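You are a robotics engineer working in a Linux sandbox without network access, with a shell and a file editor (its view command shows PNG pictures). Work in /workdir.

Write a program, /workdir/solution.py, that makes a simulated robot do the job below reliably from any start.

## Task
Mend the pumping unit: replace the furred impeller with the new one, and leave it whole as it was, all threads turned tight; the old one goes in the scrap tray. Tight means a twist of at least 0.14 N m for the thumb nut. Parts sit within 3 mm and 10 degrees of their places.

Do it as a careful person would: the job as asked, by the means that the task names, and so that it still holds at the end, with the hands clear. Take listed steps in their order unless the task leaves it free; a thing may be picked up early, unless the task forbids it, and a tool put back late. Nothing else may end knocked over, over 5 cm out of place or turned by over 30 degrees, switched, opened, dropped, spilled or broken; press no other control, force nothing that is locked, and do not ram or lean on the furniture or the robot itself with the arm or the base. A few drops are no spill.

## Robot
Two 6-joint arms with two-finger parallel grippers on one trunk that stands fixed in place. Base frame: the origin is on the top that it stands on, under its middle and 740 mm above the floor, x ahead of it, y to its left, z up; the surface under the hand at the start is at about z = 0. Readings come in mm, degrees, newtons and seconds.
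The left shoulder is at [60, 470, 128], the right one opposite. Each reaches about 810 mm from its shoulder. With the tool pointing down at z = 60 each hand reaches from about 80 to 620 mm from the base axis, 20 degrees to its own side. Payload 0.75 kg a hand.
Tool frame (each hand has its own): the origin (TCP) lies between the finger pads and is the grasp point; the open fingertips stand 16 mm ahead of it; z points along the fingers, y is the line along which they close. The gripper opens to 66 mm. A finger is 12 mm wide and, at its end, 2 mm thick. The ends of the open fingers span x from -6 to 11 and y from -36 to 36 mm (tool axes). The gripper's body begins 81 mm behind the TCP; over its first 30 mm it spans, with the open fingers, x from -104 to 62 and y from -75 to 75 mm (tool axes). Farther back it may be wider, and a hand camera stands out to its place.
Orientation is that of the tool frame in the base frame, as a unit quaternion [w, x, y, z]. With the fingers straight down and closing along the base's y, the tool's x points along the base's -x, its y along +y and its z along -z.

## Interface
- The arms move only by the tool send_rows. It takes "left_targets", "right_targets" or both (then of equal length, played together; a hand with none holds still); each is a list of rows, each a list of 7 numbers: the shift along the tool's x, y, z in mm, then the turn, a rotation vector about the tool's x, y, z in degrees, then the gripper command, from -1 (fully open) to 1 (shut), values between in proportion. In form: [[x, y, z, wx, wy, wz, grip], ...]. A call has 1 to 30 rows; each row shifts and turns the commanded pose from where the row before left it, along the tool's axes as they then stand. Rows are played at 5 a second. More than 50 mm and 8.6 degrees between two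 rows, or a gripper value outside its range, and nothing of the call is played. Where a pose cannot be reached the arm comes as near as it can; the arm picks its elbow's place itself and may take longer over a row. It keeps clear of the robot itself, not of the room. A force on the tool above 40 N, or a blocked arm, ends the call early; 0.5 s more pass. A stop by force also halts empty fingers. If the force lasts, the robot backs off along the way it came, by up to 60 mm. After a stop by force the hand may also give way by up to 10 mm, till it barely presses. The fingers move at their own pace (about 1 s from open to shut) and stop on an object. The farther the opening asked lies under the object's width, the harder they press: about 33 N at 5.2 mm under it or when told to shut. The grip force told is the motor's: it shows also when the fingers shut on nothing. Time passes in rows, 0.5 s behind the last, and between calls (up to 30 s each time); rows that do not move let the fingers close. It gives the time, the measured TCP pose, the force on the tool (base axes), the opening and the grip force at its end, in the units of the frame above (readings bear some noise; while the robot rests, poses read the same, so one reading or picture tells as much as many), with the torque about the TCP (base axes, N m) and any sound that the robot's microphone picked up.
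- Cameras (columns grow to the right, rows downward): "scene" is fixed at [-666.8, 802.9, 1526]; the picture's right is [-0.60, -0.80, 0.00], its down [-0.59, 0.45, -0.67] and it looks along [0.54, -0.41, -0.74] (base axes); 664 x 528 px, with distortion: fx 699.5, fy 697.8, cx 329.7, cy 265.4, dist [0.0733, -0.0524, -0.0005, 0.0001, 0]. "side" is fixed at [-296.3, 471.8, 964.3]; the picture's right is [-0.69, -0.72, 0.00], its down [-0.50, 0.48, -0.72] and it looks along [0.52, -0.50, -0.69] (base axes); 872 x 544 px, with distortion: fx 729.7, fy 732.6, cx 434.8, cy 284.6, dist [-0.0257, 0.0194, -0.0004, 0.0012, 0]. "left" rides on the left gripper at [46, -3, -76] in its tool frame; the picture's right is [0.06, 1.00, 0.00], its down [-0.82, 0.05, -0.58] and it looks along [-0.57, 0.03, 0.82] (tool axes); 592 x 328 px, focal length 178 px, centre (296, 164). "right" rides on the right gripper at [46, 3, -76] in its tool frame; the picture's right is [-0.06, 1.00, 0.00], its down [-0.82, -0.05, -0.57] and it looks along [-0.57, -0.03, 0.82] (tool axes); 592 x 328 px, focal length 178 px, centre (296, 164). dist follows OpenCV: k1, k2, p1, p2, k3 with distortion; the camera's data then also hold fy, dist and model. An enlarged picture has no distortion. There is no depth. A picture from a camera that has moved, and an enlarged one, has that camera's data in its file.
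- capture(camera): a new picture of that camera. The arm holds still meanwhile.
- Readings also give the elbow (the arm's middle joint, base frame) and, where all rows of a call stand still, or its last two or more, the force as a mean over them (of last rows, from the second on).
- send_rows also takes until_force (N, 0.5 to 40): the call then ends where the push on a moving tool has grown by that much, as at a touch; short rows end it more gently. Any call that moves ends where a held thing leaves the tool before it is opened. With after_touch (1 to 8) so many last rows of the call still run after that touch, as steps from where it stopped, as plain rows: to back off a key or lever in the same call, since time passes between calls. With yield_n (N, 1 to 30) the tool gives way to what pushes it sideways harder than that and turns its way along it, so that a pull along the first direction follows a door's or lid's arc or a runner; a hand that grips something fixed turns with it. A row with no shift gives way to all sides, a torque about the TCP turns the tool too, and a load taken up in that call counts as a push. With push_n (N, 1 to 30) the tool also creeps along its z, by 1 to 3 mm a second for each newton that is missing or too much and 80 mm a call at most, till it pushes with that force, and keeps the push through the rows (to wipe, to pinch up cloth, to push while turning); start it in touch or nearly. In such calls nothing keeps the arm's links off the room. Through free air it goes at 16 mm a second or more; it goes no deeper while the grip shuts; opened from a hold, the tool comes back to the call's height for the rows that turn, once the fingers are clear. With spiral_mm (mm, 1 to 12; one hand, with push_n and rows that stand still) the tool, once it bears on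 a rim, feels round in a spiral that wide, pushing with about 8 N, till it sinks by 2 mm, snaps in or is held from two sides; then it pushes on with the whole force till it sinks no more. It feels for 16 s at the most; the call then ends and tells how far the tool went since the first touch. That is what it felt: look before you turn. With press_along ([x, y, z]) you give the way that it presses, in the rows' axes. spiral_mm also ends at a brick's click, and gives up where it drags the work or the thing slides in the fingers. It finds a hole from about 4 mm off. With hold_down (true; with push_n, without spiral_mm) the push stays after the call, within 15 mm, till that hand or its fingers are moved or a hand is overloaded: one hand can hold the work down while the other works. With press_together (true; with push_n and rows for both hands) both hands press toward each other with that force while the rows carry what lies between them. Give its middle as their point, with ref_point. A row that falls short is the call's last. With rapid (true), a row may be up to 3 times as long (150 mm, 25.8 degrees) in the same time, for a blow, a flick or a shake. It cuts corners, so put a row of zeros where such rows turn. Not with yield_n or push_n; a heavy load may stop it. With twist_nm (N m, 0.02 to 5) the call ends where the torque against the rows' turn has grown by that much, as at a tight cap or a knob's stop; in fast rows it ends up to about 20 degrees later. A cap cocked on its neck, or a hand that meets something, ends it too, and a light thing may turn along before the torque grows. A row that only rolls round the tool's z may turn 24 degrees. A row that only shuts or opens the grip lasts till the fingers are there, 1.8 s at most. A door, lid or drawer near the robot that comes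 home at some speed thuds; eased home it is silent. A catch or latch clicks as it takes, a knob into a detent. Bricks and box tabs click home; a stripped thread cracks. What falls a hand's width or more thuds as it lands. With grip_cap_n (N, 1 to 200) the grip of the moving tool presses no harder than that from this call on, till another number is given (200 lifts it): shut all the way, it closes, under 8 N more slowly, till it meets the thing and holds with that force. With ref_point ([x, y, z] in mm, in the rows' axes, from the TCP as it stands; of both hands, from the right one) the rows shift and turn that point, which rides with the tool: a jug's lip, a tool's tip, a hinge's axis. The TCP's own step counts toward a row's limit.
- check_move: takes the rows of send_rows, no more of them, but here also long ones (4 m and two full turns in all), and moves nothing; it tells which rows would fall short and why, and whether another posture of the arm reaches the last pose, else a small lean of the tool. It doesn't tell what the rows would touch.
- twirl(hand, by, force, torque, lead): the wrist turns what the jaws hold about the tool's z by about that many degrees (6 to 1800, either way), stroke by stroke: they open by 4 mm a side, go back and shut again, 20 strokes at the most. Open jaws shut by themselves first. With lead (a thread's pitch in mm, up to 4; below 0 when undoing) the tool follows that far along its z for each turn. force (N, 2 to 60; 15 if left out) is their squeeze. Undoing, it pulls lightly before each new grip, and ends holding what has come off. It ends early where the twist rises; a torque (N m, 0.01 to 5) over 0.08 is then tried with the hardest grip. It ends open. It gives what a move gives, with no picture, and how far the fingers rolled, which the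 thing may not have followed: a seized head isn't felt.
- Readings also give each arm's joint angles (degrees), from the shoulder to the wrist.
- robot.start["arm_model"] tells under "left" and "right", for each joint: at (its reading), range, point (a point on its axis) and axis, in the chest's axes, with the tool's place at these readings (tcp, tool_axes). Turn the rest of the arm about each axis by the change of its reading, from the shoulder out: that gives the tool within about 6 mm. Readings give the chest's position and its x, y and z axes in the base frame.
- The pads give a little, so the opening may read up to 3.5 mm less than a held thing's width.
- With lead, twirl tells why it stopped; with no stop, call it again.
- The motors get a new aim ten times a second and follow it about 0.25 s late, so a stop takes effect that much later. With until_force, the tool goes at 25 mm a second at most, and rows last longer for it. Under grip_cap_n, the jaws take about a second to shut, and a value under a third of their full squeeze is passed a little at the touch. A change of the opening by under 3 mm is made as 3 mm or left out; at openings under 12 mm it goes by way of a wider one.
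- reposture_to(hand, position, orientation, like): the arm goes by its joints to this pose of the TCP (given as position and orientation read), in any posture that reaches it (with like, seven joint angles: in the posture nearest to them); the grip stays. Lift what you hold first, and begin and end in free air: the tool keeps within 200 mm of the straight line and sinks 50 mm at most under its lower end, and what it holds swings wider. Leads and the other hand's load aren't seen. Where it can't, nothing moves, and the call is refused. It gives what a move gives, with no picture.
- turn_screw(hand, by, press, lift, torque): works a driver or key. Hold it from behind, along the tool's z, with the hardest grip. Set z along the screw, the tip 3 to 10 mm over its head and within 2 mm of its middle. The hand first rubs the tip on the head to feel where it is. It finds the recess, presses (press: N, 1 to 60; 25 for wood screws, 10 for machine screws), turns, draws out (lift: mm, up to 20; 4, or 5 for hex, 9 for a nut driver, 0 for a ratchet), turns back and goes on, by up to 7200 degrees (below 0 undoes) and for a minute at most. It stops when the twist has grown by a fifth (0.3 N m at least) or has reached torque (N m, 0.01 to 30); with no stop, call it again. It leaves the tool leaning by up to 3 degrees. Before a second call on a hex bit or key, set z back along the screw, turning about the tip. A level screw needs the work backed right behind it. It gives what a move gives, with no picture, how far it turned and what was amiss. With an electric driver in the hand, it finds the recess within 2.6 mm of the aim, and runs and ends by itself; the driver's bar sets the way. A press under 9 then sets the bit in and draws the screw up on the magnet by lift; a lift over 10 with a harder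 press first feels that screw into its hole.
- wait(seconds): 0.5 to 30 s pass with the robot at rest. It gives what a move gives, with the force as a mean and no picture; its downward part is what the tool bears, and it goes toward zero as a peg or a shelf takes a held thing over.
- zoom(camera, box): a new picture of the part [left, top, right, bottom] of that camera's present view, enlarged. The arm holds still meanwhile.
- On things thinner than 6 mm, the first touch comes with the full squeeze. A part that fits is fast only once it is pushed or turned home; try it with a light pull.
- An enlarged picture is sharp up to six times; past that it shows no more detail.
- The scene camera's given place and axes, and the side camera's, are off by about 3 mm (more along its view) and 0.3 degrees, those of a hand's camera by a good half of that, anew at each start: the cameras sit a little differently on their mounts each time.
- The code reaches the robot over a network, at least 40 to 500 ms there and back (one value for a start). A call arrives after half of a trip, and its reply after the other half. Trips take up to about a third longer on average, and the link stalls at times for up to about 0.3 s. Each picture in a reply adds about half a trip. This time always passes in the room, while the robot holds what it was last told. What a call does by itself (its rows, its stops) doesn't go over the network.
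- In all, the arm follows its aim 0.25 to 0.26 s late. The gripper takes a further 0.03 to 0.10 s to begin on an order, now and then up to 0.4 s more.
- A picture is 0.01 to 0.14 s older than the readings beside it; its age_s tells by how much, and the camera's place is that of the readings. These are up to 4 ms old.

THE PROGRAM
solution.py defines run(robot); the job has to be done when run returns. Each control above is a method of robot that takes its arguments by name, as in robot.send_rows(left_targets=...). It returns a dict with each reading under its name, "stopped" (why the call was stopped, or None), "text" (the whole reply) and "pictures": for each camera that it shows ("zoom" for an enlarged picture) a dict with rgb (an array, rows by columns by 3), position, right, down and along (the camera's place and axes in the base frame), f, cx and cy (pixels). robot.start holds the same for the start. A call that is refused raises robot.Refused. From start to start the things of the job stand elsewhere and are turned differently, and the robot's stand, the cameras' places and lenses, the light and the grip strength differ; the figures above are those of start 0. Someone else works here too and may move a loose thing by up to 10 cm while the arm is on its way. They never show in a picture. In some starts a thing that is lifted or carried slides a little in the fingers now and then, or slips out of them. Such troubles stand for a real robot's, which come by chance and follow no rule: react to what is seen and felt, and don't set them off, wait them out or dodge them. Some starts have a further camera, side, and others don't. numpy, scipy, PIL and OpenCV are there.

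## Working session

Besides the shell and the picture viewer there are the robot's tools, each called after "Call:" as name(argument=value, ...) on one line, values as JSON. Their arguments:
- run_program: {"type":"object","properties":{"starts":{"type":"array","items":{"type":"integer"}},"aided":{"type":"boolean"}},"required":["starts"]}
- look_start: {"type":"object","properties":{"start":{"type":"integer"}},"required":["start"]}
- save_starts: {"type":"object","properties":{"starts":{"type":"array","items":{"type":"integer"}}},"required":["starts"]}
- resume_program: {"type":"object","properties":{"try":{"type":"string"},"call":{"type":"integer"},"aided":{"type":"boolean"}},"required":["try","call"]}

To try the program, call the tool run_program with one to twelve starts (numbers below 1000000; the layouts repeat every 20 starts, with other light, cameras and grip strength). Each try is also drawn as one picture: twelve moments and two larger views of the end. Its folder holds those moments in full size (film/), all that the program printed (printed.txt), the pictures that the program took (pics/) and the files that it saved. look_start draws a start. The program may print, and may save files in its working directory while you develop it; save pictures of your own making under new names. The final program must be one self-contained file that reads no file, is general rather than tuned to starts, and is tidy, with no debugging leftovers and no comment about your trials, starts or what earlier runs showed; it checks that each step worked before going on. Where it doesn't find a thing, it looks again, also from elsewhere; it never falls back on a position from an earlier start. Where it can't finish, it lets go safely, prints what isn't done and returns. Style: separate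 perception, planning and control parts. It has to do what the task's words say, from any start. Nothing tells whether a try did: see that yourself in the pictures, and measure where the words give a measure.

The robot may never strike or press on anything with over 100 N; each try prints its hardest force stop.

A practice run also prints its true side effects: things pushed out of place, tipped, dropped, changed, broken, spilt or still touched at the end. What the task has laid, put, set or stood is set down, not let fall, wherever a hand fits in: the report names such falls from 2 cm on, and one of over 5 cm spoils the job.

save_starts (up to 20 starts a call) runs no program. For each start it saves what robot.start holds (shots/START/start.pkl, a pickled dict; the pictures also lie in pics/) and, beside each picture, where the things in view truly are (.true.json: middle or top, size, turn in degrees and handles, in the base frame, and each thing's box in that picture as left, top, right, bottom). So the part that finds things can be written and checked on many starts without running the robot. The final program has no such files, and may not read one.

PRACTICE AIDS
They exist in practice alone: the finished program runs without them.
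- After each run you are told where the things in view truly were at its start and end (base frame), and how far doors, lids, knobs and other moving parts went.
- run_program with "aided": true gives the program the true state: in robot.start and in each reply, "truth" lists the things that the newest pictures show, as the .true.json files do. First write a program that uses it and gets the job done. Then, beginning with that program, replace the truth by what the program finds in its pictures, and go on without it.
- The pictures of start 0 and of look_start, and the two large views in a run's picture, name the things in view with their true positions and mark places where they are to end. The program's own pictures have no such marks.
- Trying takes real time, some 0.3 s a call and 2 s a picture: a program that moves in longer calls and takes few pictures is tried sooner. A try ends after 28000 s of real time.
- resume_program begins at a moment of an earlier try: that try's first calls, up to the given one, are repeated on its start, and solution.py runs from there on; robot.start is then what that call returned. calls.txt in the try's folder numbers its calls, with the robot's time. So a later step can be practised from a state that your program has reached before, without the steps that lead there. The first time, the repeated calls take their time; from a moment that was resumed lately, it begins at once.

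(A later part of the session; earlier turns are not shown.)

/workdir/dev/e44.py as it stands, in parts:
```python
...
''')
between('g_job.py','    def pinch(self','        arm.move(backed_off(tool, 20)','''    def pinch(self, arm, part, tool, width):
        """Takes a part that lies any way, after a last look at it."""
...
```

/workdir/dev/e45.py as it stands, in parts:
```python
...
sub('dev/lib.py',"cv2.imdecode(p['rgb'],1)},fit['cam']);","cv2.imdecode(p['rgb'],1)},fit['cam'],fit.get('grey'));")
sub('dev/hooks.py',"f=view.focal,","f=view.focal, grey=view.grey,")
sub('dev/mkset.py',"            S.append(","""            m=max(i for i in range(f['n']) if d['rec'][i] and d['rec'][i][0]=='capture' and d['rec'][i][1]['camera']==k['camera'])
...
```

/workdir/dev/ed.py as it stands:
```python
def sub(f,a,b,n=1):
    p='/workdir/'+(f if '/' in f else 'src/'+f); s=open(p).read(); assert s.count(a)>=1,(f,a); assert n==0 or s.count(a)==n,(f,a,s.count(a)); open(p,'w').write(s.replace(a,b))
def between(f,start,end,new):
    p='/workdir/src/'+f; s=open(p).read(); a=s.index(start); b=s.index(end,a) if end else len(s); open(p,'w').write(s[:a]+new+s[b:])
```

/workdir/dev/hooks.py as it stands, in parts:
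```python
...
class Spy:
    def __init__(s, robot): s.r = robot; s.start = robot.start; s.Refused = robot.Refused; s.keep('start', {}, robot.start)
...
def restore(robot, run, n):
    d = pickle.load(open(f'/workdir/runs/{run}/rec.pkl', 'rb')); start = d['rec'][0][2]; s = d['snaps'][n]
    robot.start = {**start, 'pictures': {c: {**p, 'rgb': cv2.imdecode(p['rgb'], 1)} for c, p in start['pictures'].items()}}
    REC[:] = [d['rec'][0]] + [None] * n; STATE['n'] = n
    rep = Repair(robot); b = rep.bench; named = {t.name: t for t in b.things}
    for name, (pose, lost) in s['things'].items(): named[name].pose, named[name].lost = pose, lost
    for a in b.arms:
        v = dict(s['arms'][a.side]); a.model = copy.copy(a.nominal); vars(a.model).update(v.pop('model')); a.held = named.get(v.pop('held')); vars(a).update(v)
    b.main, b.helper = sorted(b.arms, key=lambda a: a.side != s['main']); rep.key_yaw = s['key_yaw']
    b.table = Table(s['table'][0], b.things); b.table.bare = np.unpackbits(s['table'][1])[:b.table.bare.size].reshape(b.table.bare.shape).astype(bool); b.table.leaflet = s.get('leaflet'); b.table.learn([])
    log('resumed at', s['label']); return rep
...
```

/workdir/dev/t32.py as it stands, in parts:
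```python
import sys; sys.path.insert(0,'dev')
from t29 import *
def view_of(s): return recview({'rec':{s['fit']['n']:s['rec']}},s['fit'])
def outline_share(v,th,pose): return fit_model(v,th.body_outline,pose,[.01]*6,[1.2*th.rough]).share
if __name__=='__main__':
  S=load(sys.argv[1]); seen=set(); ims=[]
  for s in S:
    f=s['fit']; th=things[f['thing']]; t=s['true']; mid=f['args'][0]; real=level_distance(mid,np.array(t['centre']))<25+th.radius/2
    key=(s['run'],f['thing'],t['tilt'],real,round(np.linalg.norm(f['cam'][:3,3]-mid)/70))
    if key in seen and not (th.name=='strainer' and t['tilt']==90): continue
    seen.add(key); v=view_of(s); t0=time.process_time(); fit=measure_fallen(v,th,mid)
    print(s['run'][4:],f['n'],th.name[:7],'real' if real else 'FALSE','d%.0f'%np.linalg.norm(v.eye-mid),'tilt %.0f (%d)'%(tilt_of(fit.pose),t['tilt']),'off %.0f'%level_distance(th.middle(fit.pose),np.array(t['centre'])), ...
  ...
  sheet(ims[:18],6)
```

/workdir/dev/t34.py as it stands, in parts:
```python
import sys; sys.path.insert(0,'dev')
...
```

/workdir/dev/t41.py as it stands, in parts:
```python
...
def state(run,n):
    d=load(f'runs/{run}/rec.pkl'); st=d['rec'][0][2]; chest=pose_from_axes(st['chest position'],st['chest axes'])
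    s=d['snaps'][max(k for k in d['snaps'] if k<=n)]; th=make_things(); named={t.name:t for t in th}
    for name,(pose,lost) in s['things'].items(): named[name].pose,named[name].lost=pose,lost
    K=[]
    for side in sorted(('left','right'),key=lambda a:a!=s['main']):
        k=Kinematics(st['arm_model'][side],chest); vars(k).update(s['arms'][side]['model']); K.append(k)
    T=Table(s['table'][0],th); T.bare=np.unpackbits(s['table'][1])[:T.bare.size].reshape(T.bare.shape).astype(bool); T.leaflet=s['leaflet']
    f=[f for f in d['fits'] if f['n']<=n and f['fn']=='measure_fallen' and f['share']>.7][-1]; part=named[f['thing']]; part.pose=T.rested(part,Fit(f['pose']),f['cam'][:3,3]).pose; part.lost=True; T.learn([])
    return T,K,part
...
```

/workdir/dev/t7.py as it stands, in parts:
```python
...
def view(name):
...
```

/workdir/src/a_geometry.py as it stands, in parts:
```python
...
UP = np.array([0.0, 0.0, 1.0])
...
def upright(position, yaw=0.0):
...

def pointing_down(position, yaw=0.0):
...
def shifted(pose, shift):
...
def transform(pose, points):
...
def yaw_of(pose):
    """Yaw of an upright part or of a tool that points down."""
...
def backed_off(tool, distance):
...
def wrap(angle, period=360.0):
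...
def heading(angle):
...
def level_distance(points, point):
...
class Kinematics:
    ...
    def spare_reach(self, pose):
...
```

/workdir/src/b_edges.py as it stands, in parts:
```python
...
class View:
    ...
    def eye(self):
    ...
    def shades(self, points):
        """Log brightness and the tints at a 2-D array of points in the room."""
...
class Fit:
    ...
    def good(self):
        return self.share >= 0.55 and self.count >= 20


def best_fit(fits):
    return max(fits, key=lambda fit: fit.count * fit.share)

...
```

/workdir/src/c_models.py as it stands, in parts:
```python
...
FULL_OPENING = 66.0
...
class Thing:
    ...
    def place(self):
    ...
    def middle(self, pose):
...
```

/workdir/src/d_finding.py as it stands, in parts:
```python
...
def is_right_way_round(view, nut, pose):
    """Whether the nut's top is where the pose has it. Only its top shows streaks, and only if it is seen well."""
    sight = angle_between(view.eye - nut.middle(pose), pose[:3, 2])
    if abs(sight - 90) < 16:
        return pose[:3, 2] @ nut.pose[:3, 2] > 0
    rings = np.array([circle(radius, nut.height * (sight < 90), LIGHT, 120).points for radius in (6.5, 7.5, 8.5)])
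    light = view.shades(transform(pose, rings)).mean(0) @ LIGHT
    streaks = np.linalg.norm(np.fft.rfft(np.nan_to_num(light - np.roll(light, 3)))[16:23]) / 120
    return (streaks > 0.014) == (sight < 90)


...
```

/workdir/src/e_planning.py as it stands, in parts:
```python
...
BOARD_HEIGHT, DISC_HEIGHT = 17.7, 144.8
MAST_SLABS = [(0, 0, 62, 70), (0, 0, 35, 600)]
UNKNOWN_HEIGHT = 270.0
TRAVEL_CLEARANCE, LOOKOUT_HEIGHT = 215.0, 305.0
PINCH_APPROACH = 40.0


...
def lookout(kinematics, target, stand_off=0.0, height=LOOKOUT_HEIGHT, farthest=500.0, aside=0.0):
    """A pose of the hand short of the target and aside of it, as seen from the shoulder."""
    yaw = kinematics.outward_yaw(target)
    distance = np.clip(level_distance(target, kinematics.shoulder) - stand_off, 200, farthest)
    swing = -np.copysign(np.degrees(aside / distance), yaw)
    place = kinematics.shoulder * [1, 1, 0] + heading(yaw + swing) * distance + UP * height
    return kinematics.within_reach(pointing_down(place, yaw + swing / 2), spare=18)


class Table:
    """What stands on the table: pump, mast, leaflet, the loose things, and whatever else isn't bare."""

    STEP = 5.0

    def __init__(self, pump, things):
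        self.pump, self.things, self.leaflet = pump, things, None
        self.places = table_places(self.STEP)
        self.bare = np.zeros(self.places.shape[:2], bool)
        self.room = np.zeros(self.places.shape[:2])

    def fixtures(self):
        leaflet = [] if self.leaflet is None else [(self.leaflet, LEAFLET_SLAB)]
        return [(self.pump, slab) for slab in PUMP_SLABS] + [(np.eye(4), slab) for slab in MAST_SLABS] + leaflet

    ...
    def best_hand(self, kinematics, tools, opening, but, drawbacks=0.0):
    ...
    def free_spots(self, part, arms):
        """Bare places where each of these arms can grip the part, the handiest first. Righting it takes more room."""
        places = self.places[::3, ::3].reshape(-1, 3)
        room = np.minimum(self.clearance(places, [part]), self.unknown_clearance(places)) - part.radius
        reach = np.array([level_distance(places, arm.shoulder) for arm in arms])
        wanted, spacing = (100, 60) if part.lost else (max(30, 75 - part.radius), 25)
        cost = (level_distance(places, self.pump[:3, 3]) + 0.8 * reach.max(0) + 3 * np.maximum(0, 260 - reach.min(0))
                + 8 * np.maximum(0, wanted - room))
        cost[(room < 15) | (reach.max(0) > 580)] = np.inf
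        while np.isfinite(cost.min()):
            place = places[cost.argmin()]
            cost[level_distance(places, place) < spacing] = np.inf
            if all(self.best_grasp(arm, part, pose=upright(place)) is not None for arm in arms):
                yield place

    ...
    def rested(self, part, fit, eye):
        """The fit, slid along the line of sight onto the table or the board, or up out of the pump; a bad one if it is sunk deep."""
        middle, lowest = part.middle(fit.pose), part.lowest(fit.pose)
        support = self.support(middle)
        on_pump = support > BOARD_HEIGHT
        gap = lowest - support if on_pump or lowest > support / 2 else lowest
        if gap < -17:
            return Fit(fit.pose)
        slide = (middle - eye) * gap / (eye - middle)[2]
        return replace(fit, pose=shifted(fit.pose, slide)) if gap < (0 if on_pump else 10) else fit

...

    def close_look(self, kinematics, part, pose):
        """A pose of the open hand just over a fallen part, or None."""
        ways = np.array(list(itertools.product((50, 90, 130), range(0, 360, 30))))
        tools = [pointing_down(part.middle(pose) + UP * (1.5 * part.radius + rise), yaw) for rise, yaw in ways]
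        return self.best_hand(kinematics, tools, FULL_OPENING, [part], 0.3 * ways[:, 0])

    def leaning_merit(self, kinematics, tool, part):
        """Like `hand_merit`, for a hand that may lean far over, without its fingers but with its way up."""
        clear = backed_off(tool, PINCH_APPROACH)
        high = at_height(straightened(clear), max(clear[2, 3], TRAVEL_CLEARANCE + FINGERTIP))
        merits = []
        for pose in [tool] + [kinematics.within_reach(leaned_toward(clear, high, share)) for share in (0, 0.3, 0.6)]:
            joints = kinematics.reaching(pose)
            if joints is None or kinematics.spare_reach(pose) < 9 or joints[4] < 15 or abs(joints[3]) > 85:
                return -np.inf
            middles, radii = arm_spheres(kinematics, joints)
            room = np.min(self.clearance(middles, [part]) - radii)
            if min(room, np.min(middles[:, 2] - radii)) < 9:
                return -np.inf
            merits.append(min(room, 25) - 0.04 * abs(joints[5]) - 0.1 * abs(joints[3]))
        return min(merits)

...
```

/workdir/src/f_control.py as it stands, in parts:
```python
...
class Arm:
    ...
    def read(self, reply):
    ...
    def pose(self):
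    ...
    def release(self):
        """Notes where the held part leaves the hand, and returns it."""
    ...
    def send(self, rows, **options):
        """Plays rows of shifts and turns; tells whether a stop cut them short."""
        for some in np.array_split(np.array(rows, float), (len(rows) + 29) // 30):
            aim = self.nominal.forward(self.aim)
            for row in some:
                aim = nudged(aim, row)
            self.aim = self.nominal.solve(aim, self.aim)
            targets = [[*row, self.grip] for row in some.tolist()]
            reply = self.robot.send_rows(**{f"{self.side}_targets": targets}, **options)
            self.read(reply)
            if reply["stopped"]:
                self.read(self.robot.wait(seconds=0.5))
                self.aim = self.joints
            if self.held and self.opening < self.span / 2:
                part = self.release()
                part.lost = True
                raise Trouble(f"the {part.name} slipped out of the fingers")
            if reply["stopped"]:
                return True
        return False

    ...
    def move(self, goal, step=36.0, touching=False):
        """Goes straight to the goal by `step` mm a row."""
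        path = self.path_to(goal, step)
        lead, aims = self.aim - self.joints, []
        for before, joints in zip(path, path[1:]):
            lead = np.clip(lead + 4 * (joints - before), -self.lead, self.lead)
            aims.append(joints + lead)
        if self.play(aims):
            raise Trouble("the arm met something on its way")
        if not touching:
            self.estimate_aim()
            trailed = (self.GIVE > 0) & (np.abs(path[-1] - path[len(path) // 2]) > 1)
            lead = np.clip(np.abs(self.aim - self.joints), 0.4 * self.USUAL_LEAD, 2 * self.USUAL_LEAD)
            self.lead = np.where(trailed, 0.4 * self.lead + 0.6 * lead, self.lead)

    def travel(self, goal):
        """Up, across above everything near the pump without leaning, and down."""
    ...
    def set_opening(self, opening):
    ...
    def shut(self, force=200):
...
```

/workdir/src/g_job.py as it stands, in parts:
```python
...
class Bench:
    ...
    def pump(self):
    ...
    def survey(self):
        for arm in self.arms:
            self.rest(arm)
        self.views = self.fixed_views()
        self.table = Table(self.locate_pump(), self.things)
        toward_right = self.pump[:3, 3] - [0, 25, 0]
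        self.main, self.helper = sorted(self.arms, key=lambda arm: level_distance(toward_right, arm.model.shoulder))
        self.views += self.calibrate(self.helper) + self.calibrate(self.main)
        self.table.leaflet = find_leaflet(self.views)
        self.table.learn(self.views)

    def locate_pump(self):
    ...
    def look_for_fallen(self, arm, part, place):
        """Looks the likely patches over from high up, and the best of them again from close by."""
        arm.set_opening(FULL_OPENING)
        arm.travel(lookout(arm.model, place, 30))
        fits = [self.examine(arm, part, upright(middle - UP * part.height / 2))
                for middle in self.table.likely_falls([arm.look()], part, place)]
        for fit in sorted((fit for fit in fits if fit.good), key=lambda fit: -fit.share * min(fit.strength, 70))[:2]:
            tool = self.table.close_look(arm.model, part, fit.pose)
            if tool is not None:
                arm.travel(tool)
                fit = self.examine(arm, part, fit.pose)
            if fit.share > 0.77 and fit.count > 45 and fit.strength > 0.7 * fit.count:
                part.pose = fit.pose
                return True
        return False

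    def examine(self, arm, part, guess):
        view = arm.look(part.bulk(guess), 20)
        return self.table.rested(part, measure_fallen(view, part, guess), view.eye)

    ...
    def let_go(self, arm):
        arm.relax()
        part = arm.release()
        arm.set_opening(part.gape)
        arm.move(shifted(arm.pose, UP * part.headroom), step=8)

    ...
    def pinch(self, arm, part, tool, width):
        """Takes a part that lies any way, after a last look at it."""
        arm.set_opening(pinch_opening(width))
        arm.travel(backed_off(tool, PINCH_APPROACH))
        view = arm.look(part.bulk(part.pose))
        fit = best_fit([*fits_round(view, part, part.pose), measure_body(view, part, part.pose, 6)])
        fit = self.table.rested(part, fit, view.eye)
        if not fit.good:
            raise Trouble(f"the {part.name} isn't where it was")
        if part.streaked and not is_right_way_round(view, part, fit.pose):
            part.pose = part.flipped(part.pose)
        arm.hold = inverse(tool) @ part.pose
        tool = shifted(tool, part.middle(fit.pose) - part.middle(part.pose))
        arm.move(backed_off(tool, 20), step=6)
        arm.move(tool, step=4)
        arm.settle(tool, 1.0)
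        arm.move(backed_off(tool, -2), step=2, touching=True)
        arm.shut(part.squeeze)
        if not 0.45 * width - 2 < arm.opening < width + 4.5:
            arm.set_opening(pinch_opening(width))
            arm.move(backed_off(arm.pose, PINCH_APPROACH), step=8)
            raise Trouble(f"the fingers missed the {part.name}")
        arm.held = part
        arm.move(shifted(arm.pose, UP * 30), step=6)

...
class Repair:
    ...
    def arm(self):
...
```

View /workdir/pics/m.png

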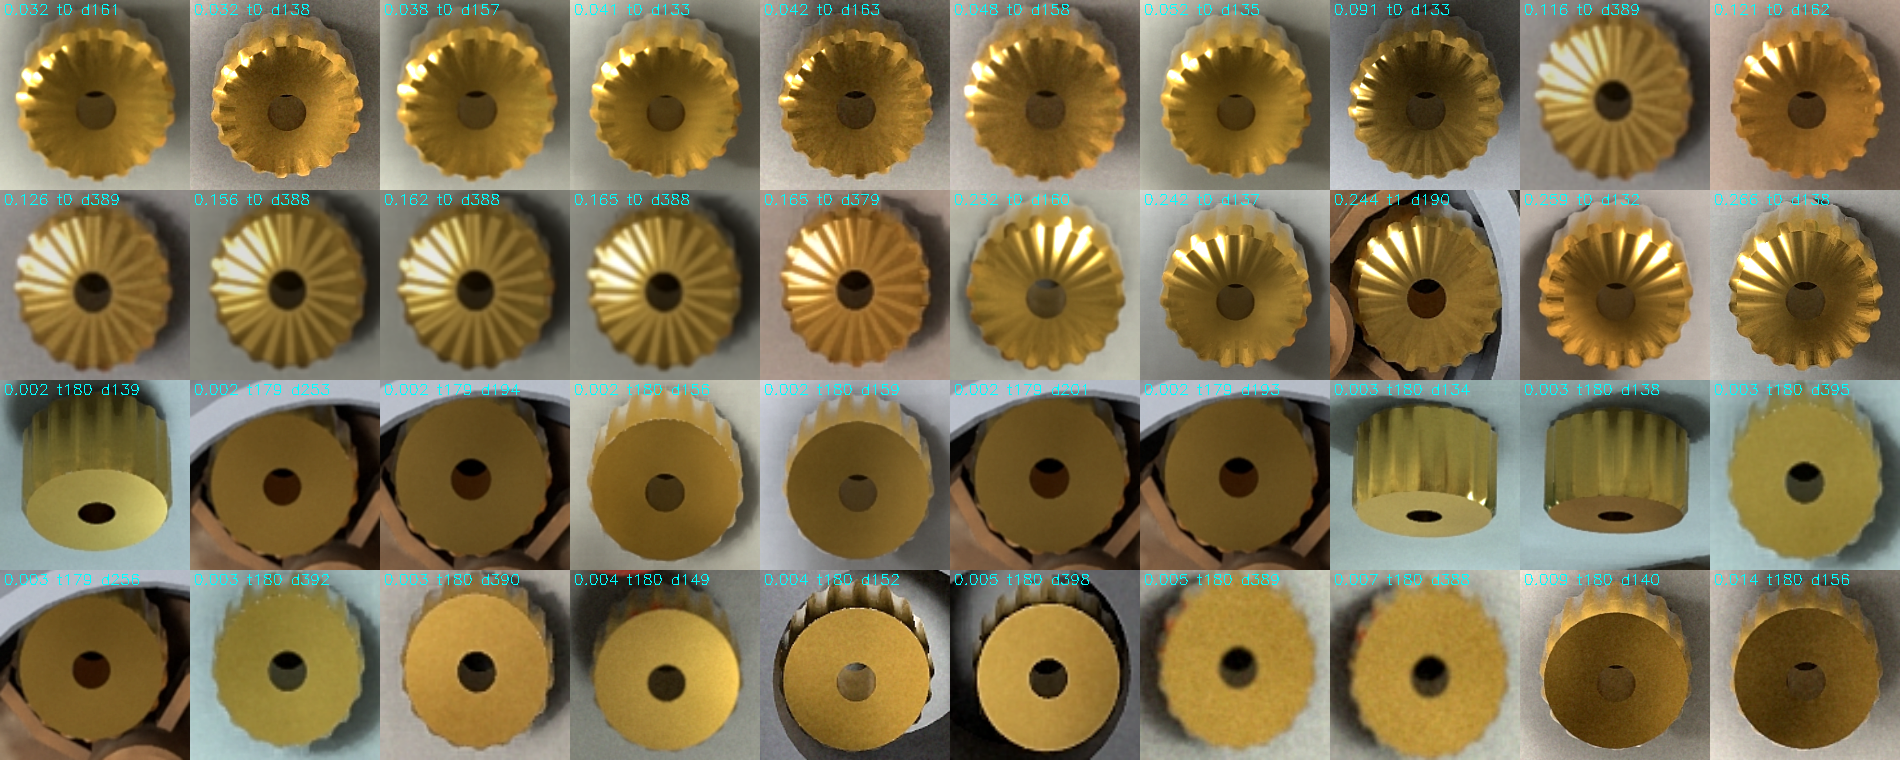

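```bash
cd /workdir; cat > dev/e46.py <<'E'
import sys; sys.path.insert(0,'dev')
from ed import *
sub('src/d_finding.py','for radius in (6.5, 7.5, 8.5)])\n    light = view.shades(transform(pose, rings)).mean(0)','for radius in np.linspace(6.5, 8.7, 8)])\n    light = view.shades(transform(pose, rings)).mean(0)')
sub('src/d_finding.py','streaks > 0.014','streaks > 0.02')
# the robot's own body
sub('src/e_planning.py','MAST_SLABS = [(0, 0, 62, 70), (0, 0, 35, 600)]\n','MAST_SLABS = [(0, 0, 62, 70), (0, 0, 35, 600)]\nARM_BASE_SLAB = (0, 0, 105, 110)\n')
sub('src/e_planning.py','''"""What stands on the table: pump, mast, leaflet, the loose things, and whatever else isn't bare."""''','''"""What stands on the table: pump, robot, leaflet, the loose things, and whatever else isn't bare."""''')
sub('src/e_planning.py','''    def __init__(self, pump, things):
        self.pump, self.things, self.leaflet = pump, things, None
''','''    def __init__(self, pump, things, shoulders):
        self.pump, self.things, self.leaflet = pump, things, None
        self.robot = [(np.eye(4), slab) for slab in MAST_SLABS] + [(upright(place * [1, 1, 0]), ARM_BASE_SLAB) for place in shoulders]
''')
sub('src/e_planning.py','[(np.eye(4), slab) for slab in MAST_SLABS] + leaflet','self.robot + leaflet')
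sub('src/e_planning.py','''        wanted, spacing = (100, 60) if part.lost else (max(30, 75 - part.radius), 25)
        cost = (level_distance(places, self.pump[:3, 3]) + 0.8 * reach.max(0) + 3 * np.maximum(0, 260 - reach.min(0))''','''        wanted, spacing, nearest = (100, 60, 330) if part.lost else (max(30, 75 - part.radius), 25, 260)
        cost = (level_distance(places, self.pump[:3, 3]) + 0.8 * reach.max(0) + 3 * np.maximum(0, nearest - reach.min(0))''')
sub('src/e_planning.py','''        clear = backed_off(tool, PINCH_APPROACH)
''','''        clear = backed_off(tool, PINCH_APPROACH + part.radius)
''')
sub('src/e_planning.py','kinematics.spare_reach(pose) < 9 or joints[4] < 15','kinematics.spare_reach(pose) < 9 or joints[2] > 146 or joints[4] < 15')
sub('src/e_planning.py','''    place = kinematics.shoulder * [1, 1, 0] + heading(yaw + swing) * distance + UP * height
''','''    place = kinematics.shoulder * [1, 1, 0] + heading(yaw + swing) * distance + UP * height
    place[0] = max(place[0], np.sqrt(max(0, MAST_BERTH**2 - place[1] ** 2)))
''')
sub('src/e_planning.py','PINCH_APPROACH = 40.0\n','PINCH_APPROACH, MAST_BERTH = 40.0, 130.0\n')
sub('src/e_planning.py','''        """The fit, slid along the line of sight onto the table or the board, or up out of the pump; a bad one if it is sunk deep."""''','''        """The fit, slid along the line of sight onto what it lies on; a bad one if it is sunk deep."""''')
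sub('src/e_planning.py','''        return replace(fit, pose=shifted(fit.pose, slide)) if gap < (0 if on_pump else 10) else fit''','''        may_be_propped = on_pump and (part.radius > 15 or abs(fit.pose[2, 2]) > 0.95)
        return replace(fit, pose=shifted(fit.pose, slide)) if gap < (0 if may_be_propped else 10) else fit''')
sub('src/e_planning.py','''    def close_look(self, kinematics, part, pose):
        """A pose of the open hand just over a fallen part, or None."""
        ways = np.array(list(itertools.product((50, 90, 130), range(0, 360, 30))))
        tools = [pointing_down(part.middle(pose) + UP * (1.5 * part.radius + rise), yaw) for rise, yaw in ways]
        return self.best_hand(kinematics, tools, FULL_OPENING, [part], 0.3 * ways[:, 0])
''','''    def close_looks(self, kinematics, part, pose):
        """Poses of the open hand just over a fallen part, with the camera on different sides of it."""
        ways = np.array(list(itertools.product((50, 90, 130), range(0, 360, 30))))
        for _ in range(3):
            tools = [pointing_down(part.middle(pose) + UP * (1.5 * part.radius + rise), yaw) for rise, yaw in ways]
            tool = self.best_hand(kinematics, tools, FULL_OPENING, [part], 0.3 * ways[:, 0])
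            if tool is not None:
                yield tool
                ways = ways[np.abs(wrap(ways[:, 1] - yaw_of(tool))) > 75]
''')
sub('src/g_job.py','self.table = Table(self.locate_pump(), self.things)','self.table = Table(self.locate_pump(), self.things, [arm.nominal.shoulder for arm in self.arms])')
between('src/g_job.py','''        for fit in sorted((fit for fit in fits if fit.good)''','''    def examine(''','''        for fit in sorted((fit for fit in fits if fit.good), key=lambda fit: -fit.share * min(fit.strength, 70))[:2]:
            least = 0.9
            for tool in self.table.close_looks(arm.model, part, fit.pose):
                arm.travel(tool)
                fit, least = self.examine(arm, part, fit.pose), 0.77
                if not fit.good or fit.is_sure(least):
                    break
            if fit.is_sure(least):
                part.pose = fit.pose
                return True
        return False

''')
sub('src/b_edges.py','''        return self.share >= 0.55 and self.count >= 20
''','''        return self.share >= 0.55 and self.count >= 20

    def is_sure(self, share):
        return self.share > share and self.count > 45 and self.strength > 0.7 * self.count
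''')
sub('src/g_job.py','''        arm.move(backed_off(tool, -2), step=2, touching=True)
        arm.shut(part.squeeze)''','''        arm.move(backed_off(tool, -3), step=2, touching=True)
        arm.shut(part.squeeze)''')
sub('src/g_job.py','''        arm.release()
        arm.set_opening(min(arm.span + 16, FULL_OPENING))
        arm.move(backed_off(arm.pose, PINCH_APPROACH), step=8)''','''        part = arm.release()
        arm.set_opening(min(arm.span + 16, FULL_OPENING))
        arm.move(backed_off(arm.pose, PINCH_APPROACH + part.radius), step=8)''')
sub('src/f_control.py','''            if reply["stopped"]:
                self.read(self.robot.wait(seconds=0.5))''','''            stopped = reply["stopped"] or f"{self.side} hand out of reach" in reply["text"]
            if stopped:
                self.read(self.robot.wait(seconds=0.5))''')
sub('src/f_control.py','''            if reply["stopped"]:
                return True''','''            if stopped:
                return True''')
sub('src/f_control.py','tells whether a stop cut them short.','tells whether they were cut short.')
sub('src/f_control.py','the arm met something on its way','the arm was held up on its way')
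sub('dev/hooks.py',"Table(s['table'][0], b.things)","Table(s['table'][0], b.things, [a.nominal.shoulder for a in b.arms])")
sub('dev/t41.py',"Table(s['table'][0],th)","Table(s['table'][0],th,[k.shoulder for k in K])")
E
python3 dev/e46.py; python3 dev/t41.py 045_start2:91,128 045_start6:290,556 045_start30:243; cat dev/ed.py
```

```text
def sub(f,a,b,n=1):
    p='/workdir/'+(f if '/' in f else 'src/'+f); s=open(p).read(); assert s.count(a)>=1,(f,a); assert n==0 or s.count(a)==n,(f,a,s.count(a)); open(p,'w').write(s.replace(a,b))
def between(f,start,end,new):
    p='/workdir/src/'+f; s=open(p).read(); a=s.index(start); b=s.index(end,a) if end else len(s); open(p,'w').write(s[:a]+new+s[b:])Traceback (most recent call last):
  File "/workdir/dev/e46.py", line 46, in <module>
    between('src/g_job.py','''        for fit in sorted((fit for fit in fits if fit.good)''','''    def examine(''','''        for fit in sorted((fit for fit in fits if fit.good), key=lambda fit: -fit.share * min(fit.strength, 70))[:2]:
    ~~~~~~~^^^^^^^^^^^^^^^^^^^^^^^^^^^^^^^^^^^^^^^^^^^^^^^^^^^^^^^^^^^^^^^^^^^^^^^^^^^^^^^^^^^^^^^^^^^^^^^^^^^^^^^^^^^^^^^^^^^^^^^^^^^^^^^^^^^^^^^^^^^^^^^^^^^^^^^^^^^^^^^^^^^^^^^^^^^^^^^^^^^^^^^^^^^^^^^^^^^^^^^^^^^^^^^^^^^^^^^^^^^^^^^^^
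                least = 0.9
                ^^^^^^^^^^^
    ...<9 lines>...
    
    
    ''')
    ^^^^
  File "/workdir/dev/ed.py", line 4, in between
    p='/workdir/src/'+f; s=open(p).read(); a=s.index(start); b=s.index(end,a) if end else len(s); open(p,'w').write(s[:a]+new+s[b:])
                           ~~~~^^^
FileNotFoundError: [Errno 2] No such file or directory: '/workdir/src/src/g_job.py'
Traceback (most recent call last):
  File "/workdir/dev/t41.py", line 23, in <module>
    T,K,part=state(run,int(n)); print(run,n,part.name[:5],part.middle(part.pose)-T.pump[:3,3],'t%.0f'%tilt_of(part.pose),describe(T,K[0],part),flush=True)
             ~~~~~^^^^^^^^^^^^
  File "/workdir/dev/t41.py", line 11, in state
    T=Table(s['table'][0],th); T.bare=np.unpackbits(s['table'][1])[:T.bare.size].reshape(T.bare.shape).astype(bool); T.leaflet=s['leaflet']
TypeError: Table.__init__() missing 1 required positional argument: 'shoulders'
```

```bash
cd /workdir; python3 - <<'E'
s=open('dev/e46.py').read(); i=s.index("between('src/g_job.py'")
exec("import sys; sys.path.insert(0,'dev')\nfrom ed import *\n"+s[i:].replace("between('src/g_job.py'","between('g_job.py'"))
E
python3 dev/t41.py 045_start2:91,128 045_start6:290,556 045_start30:243; dev/build.sh dev dev/x5.py
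```

```text
045_start2 91 inlet [ 200.41 -371.25   12.46] t179 None
045_start2 128 inlet [185.43 -95.12  12.43] t180 w20.0 lean 40 slope -0.00 room 2.4 at [ -3.86 -26.    19.55] -> 75 L65 [315.12 361.96] [ 11.  21. 129.  55.  77. 151.] 3s
045_start6 290 thumb [-174.67  103.17   10.63] t90 w21.0 lean 10 slope -0.00 room 3.9 at [ 3.8  0.  10. ] -> 25 L55 [ 83.99 170.  ] [-115.   21.  127.  -50.   72. -148.] 4s
045_start6 556 new i [  83.53 -127.1    10.2 ] t178 w52.0 lean 42 slope 0.01 room 2.7 at [ 9.59  0.   16.89] -> 95 L45 [309.36 426.22] [ 14.  16. 123.  32.  77. -27.] 9s
045_start30 243 thumb [203.35 -91.28  10.71] t89 w21.0 lean 29 slope -0.00 room 3.0 at [ 3.8 -0.  10. ] -> 20 L40 [402.58  14.02] [ -47.   32.   96.   50.   23. -107.] 2s
2274 solution.py
```

Call:
run_program(starts=[2,5,28,30,7,11], aided=true)

```text
start 2: the program ran to its end; ended at 1730 s after 655 calls; force stops 0; side effects: none; picture: runs/046_start2/film.png
truly, at the start (base frame, mm): new impeller middle [94.0, -108.0, 11.0], turned -62.0 degrees; inlet cover middle [200.0, 50.0, 166.0], turned -90.0 degrees; strainer middle [200.0, 50.0, 168.0], turned -90.0 degrees; scrap top [264.0, -276.0, 4.0], turned -60.0 degrees; scrap tray middle [264.0, -276.0, 13.0], turned -60.0 degrees; leaflet middle [516.0, 339.0, 133.0], turned -97.0 degrees
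truly, at the end (base frame, mm): new impeller middle [372.0, 402.0, 11.0], turned -12.0 degrees; thumb nut middle [312.0, 235.0, 7.0], turned -94.0 degrees; inlet cover middle [314.0, 377.0, 12.0], turned -86.0 degrees; strainer middle [175.0, 226.0, 34.0], turned -61.0 degrees; furred impeller middle [391.0, 55.0, 11.0], turned 110.0 degrees; scrap top [264.0, -276.0, 4.0], turned -60.0 degrees; scrap tray middle [264.0, -276.0, 13.0], turned -60.0 degrees
RESULT inlet cover True
Trouble: the fingers missed the thumb nut.
RESULT thumb nut True
RESULT thumb nut True
RESULT thumb nut True
RESULT furred impeller True
Trouble: the fingers missed the new impeller.
Trouble: the fingers missed the new impeller.
RESULT new impeller False
calls 655 sim 1729.2 real 2233 cpu 557

start 5: the program ran to its end; ended at 1897 s after 755 calls; force stops 0; side effects: cp furred was dropped, not set down; picture: runs/046_start5/film.png
truly, at the start (base frame, mm): new impeller middle [286.0, 6.0, 11.0], turned 38.0 degrees; inlet cover middle [150.0, 50.0, 166.0], turned -90.0 degrees; strainer middle [150.0, 50.0, 168.0], turned -90.0 degrees; scrap top [69.0, -218.0, 4.0], turned -76.0 degrees; leaflet middle [453.0, 352.0, 133.0], turned -97.0 degrees; scrap tray middle [69.0, -218.0, 13.0], turned -76.0 degrees
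truly, at the end (base frame, mm): new impeller middle [264.0, 237.0, 11.0], turned -91.0 degrees; thumb nut middle [458.0, -16.0, 7.0], turned 40.0 degrees; inlet cover middle [90.0, 312.0, 12.0], turned -49.0 degrees; strainer middle [137.0, 220.0, 34.0], turned -60.0 degrees; furred impeller middle [391.0, 62.0, 11.0], turned 97.0 degrees; scrap top [69.0, -218.0, 4.0], turned -76.0 degrees; leaflet middle [453.0, 352.0, 133.0], turned -97.0 degrees; scrap tray middle [69.0, -218.0, 13.0], turned -76.0 degrees
RESULT inlet cover True
RESULT thumb nut True
RESULT thumb nut True
RESULT thumb nut True
RESULT furred impeller True
Trouble: the fingers missed the new impeller.
RESULT new impeller True
calls 755 sim 1888.6 real 2621 cpu 760

start 28: the program ran to its end; ended at 1823 s after 756 calls; force stops 0; side effects: cp furred was dropped, not set down; picture: runs/046_start28/film.png
truly, at the start (base frame, mm): new impeller middle [118.0, -172.0, 11.0], turned -97.0 degrees; inlet cover middle [200.0, 0.0, 166.0], turned -90.0 degrees; strainer middle [200.0, 0.0, 168.0], turned -90.0 degrees; scrap top [233.0, -327.0, 4.0], turned -73.0 degrees; leaflet middle [416.0, 348.0, 133.0], turned -82.0 degrees; scrap tray middle [233.0, -327.0, 13.0], turned -73.0 degrees
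truly, at the end (base frame, mm): new impeller middle [570.0, 24.0, 14.0], turned -171.0 degrees; thumb nut middle [375.0, -126.0, 7.0], turned -81.0 degrees; inlet cover middle [303.0, 177.0, 12.0], turned -157.0 degrees; strainer middle [222.0, -171.0, 34.0], turned -106.0 degrees; furred impeller middle [-75.0, 126.0, 11.0], turned -83.0 degrees; scrap top [233.0, -327.0, 4.0], turned -73.0 degrees; leaflet middle [417.0, 348.0, 133.0], turned -81.0 degrees; scrap tray middle [233.0, -327.0, 13.0], turned -73.0 degrees
RESULT inlet cover True
Trouble: the thumb nut is nowhere to be seen.
RESULT thumb nut True
RESULT thumb nut True
RESULT thumb nut True
RESULT furred impeller True
Trouble: the new impeller is nowhere to be seen.
Trouble: the new impeller is nowhere to be seen.
RESULT new impeller False
calls 756 sim 1822.1 real 2514 cpu 735

start 30: the program ran to its end; ended at 1522 s after 634 calls; force stops 0; side effects: none; picture: runs/046_start30/film.png
truly, at the start (base frame, mm): new impeller middle [283.0, -71.0, 11.0], turned -70.0 degrees; inlet cover middle [200.0, 100.0, 166.0], turned -90.0 degrees; strainer middle [200.0, 100.0, 168.0], turned -90.0 degrees; scrap top [99.0, -193.0, 4.0], turned -63.0 degrees; leaflet middle [524.0, 327.0, 133.0], turned -99.0 degrees; scrap tray middle [99.0, -193.0, 13.0], turned -63.0 degrees
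truly, at the end (base frame, mm): new impeller middle [228.0, -94.0, 11.0], turned 179.0 degrees; thumb nut middle [401.0, 28.0, 7.0], turned -80.0 degrees; inlet cover middle [296.0, 222.0, 12.0], turned -91.0 degrees; strainer middle [236.0, 292.0, 34.0], turned -49.0 degrees; furred impeller middle [331.0, 416.0, 11.0], turned -153.0 degrees; scrap top [99.0, -193.0, 4.0], turned -63.0 degrees; scrap tray middle [99.0, -193.0, 13.0], turned -63.0 degrees
RESULT inlet cover True
RESULT thumb nut True
RESULT thumb nut True
RESULT thumb nut True
RESULT furred impeller True
Trouble: the fingers missed the new impeller.
Trouble: the new impeller isn't where it was.
RESULT new impeller False
calls 634 sim 1521.2 real 2067 cpu 520

start 7: the program ran to its end; ended at 1934 s after 775 calls; force stops 1, the hardest at 50 N; side effects: none; picture: runs/046_start7/film.png
truly, at the start (base frame, mm): new impeller middle [155.0, 48.0, 11.0], turned 123.0 degrees; inlet cover middle [300.0, 50.0, 166.0], turned -90.0 degrees; strainer middle [300.0, 50.0, 168.0], turned -90.0 degrees; scrap top [375.0, -221.0, 4.0], turned -110.0 degrees; leaflet middle [487.0, 462.0, 133.0], turned -84.0 degrees; scrap tray middle [375.0, -221.0, 13.0], turned -110.0 degrees
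truly, at the end (base frame, mm): new impeller middle [268.0, -185.0, 11.0], turned -94.0 degrees; thumb nut middle [88.0, 141.0, 7.0], turned -60.0 degrees; inlet cover middle [340.0, 270.0, 12.0], turned -102.0 degrees; strainer middle [196.0, 219.0, 34.0], turned -94.0 degrees; furred impeller middle [293.0, 436.0, 11.0], turned 134.0 degrees; scrap top [65.0, -150.0, 4.0], turned -142.0 degrees; scrap tray middle [65.0, -150.0, 13.0], turned -142.0 degrees; leaflet middle [493.0, 463.0, 133.0], turned -84.0 degrees
RESULT inlet cover True
RESULT thumb nut True
RESULT thumb nut True
RESULT thumb nut True
Trouble: the furred impeller slipped out of the fingers.
RESULT furred impeller True
RESULT new impeller True
calls 775 sim 1923.8 real 2523 cpu 652

start 11: the program ran to its end; ended at 410 s after 173 calls; force stops 0; side effects: none; picture: runs/046_start11/film.png
truly, at the start (base frame, mm): new impeller middle [153.0, -71.0, 11.0], turned -135.0 degrees; inlet cover middle [200.0, 100.0, 166.0], turned -90.0 degrees; strainer middle [200.0, 100.0, 168.0], turned -90.0 degrees; scrap top [205.0, -198.0, 4.0], turned -87.0 degrees; leaflet middle [461.0, 378.0, 133.0], turned -90.0 degrees; scrap tray middle [205.0, -198.0, 13.0], turned -87.0 degrees
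truly, at the end (base frame, mm): new impeller middle [153.0, -71.0, 11.0], turned -135.0 degrees; thumb nut middle [111.0, 42.0, 10.0], turned -8.0 degrees; inlet cover middle [62.0, 130.0, 12.0], turned -95.0 degrees; strainer middle [251.0, 281.0, 34.0], turned -60.0 degrees; furred impeller middle [200.0, 100.0, 153.0], turned -90.0 degrees; scrap top [205.0, -198.0, 4.0], turned -87.0 degrees; scrap tray middle [205.0, -198.0, 13.0], turned -87.0 degrees
RESULT inlet cover True
Trouble: the thumb nut is out of reach.
Trouble: the thumb nut is out of reach.
RESULT thumb nut False
calls 173 sim 393.6 real 617 cpu 129
```

```bash
cd /workdir; python3 dev/rec.py '046_*' | grep '==\|new:\|furre\|False\|inlet' | cut -c1-700
```

```text
== 046_start2
64 inlet: [80 z45 t140 0.49/127 T 401,-12 z0 t180] w20 L39 s140 ->75 = True TRUE [314.0, 377.0] z0.0 y-86.0 t0
495 furre: [526 z23 t179 1.00/72 T -83,168 z0 t180] w52 L59 s120 ->75 = True TRUE [391.0, 55.0] z0.0 y110.0 t0
595 new: [616 z206 t180 1.00/58 T 372,402 z0 t0] w52 L0 s180 !fingers missed [642 z165 t137 0.99/73 T 372,402 z0 t0] w52 L3 s140 !fingers missed = False TRUE [372.0, 402.0] z0.0 y-12.0 t0
== 046_start5
66 inlet: = True TRUE [90.0, 312.0] z0.0 y-49.0 t0
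623 furre: = True TRUE [391.0, 62.0] z0.0 y97.0 t0
656 new: [674 z165 t134 1.00/82 T 52,-57 z0 t180] w52 L4 s130 !fingers missed [693 z14 t176 0.96/53 T 52,-57 z0 t180] w52 L33 s150 ->90 [723 z25 t150 1.00/91 T 259,-142 z-13 t149] w52 L49 s130 ->70 = True TRUE [264.0, 237.0] z0.0 y-91.0 t0
== 046_start7
73 inlet: [99 z26 t180 0.92/208] w20 L40 s140 ->75 [131 z25 t180 0.94/214 T 329,262 z0 t180] w20 L40 s140 ->75 [162 z25 t180 0.91/207] w20 L40 s140 ->75 = True TRUE [340.0, 270.0] z0.0 y-102.0 t0
639 furre: [668 z31 t155 0.93/86 T 401,-267 z-7 t155] w52 L46 s110 ->50 !slipped out of [694 z23 t136 0.98/94 T 215,-80 z-19 t135] w52 L6 s130 ->70 = True TRUE [293.0, 436.0] z0.0 y134.0 t0
744 new: = True TRUE [268.0, -185.0] z0.0 y-94.0 t0
== 046_start11
64 inlet: = True TRUE [62.0, 130.0] z0.0 y-95.0 t0
141 thumb: [161 z9 t88 1.00/80 T 111,42 z-3 t90] !is out of reac [171 z8 t87 0.98/79 T 111,42 z-3 t90] !is out of reac = False TRUE [111.0, 42.0] z-3.0 y-8.0 t90
== 046_start28
61 inlet: = True TRUE [303.0, 177.0] z0.0 y-157.0 t0
555 furre: = True TRUE [-75.0, 126.0] z0.0 y-83.0 t0
599 new: !is nowhere to  !is nowhere to  = False TRUE [570.0, 24.0] z-19.0 y-171.0 t135
== 046_start30
67 inlet: = True TRUE [296.0, 222.0] z0.0 y-91.0 t0
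492 furre: [509 z20 t135 0.97/99 T 313,1 z-19 t135] w52 L45 s90 ->35 = True TRUE [331.0, 416.0] z0.0 y-153.0 t0
580 new: [601 z166 t134 0.91/82 T 228,-94 z0 t0] w52 L4 s130 !fingers missed [629 z208 t179 1.00/57 T 228,-94 z0 t0] w52 L1 s180 !isn't where it = False TRUE [228.0, -94.0] z0.0 y179.0 t0
```

```bash
cd /workdir; python3 dev/t34.py 046_start2:616,642 046_start5:674,693 046_start30:601,629 046_start11:161 046_start28:612,616,640; dev/L 046_start28 599 660 'move \|examine' | grep -v ' 0.00/0' | head -24
```

```text
 599 1399.3 DROPPED new impeller [21.4 5.7 0. ]
 600 1400.3 !! heard: thud
 602 1402.8 shut r at <226.6 8.8 229.0 y72.6 t179.6> F[ 7.1 18.3 6.3] tw 0.02 o 0.0 q6 2 
 602 1402.8 inspect new impeller
 602 1402.8 hover right new impeller <203.6 1.8 172.0 y72.5 t180.0>
 606 1407.7 * pump top off by [ 0.1 -0.1 -0. ] y-0.3 t0.3> 0.81/123
 607 1407.7 * measure_on_pump new impeller <202.5 -1.8 142.0 y27.4 t0.0> -> <202.2 -2.1 144.7 y27.4 t0.6> 0.32/29 TRUE [570.0, 24.0] z-19.0 y-171.0 t1
 607 1407.7 recover new impeller
 607 1407.7 find new impeller
 607 1407.7 look_for_fallen right new impeller [225.4 4.8 0. ]
 611 1413.5 likely_falls [204. 0. 147.8]
 612 1413.5 * measure_fallen new impeller <204.0 0.0 137.3 y-0.0 t0.0> -> <202.2 -15.4 176.3 y95.4 t140.4> 0.78/59 TRUE [570.0, 24.0] z-19.0 y-171.0 t
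 612 1413.5 fixed_views
 614 1413.5 likely_falls [176. 28. 147.8] [204. 4. 147.8] [ 444. -448. 3.] [ 600. -280. 3.] [ 620. -480. 3.]
 614 1413.5 look_for_fallen right new impeller [ 444. -448. 3.]
 616 1427.2 likely_falls 
 616 1427.2 look_for_fallen right new impeller [ 600. -280. 3.]
 618 1430.1 likely_falls 
 618 1430.1 look_for_fallen right new impeller [ 620. -480. 3.]
 620 1432.8 likely_falls 
 620 1432.8 look_for_fallen right new impeller [140. 0. 0.]
 622 1438.1 likely_falls [ 248. -168. 3.]
 623 1438.1 look_for_fallen right new impeller [ 140. -220. 0.]
 625 1441.4 likely_falls [ 244. -244. 3.] [ 276. -236. 3.] [232. -32. 20.7]
```

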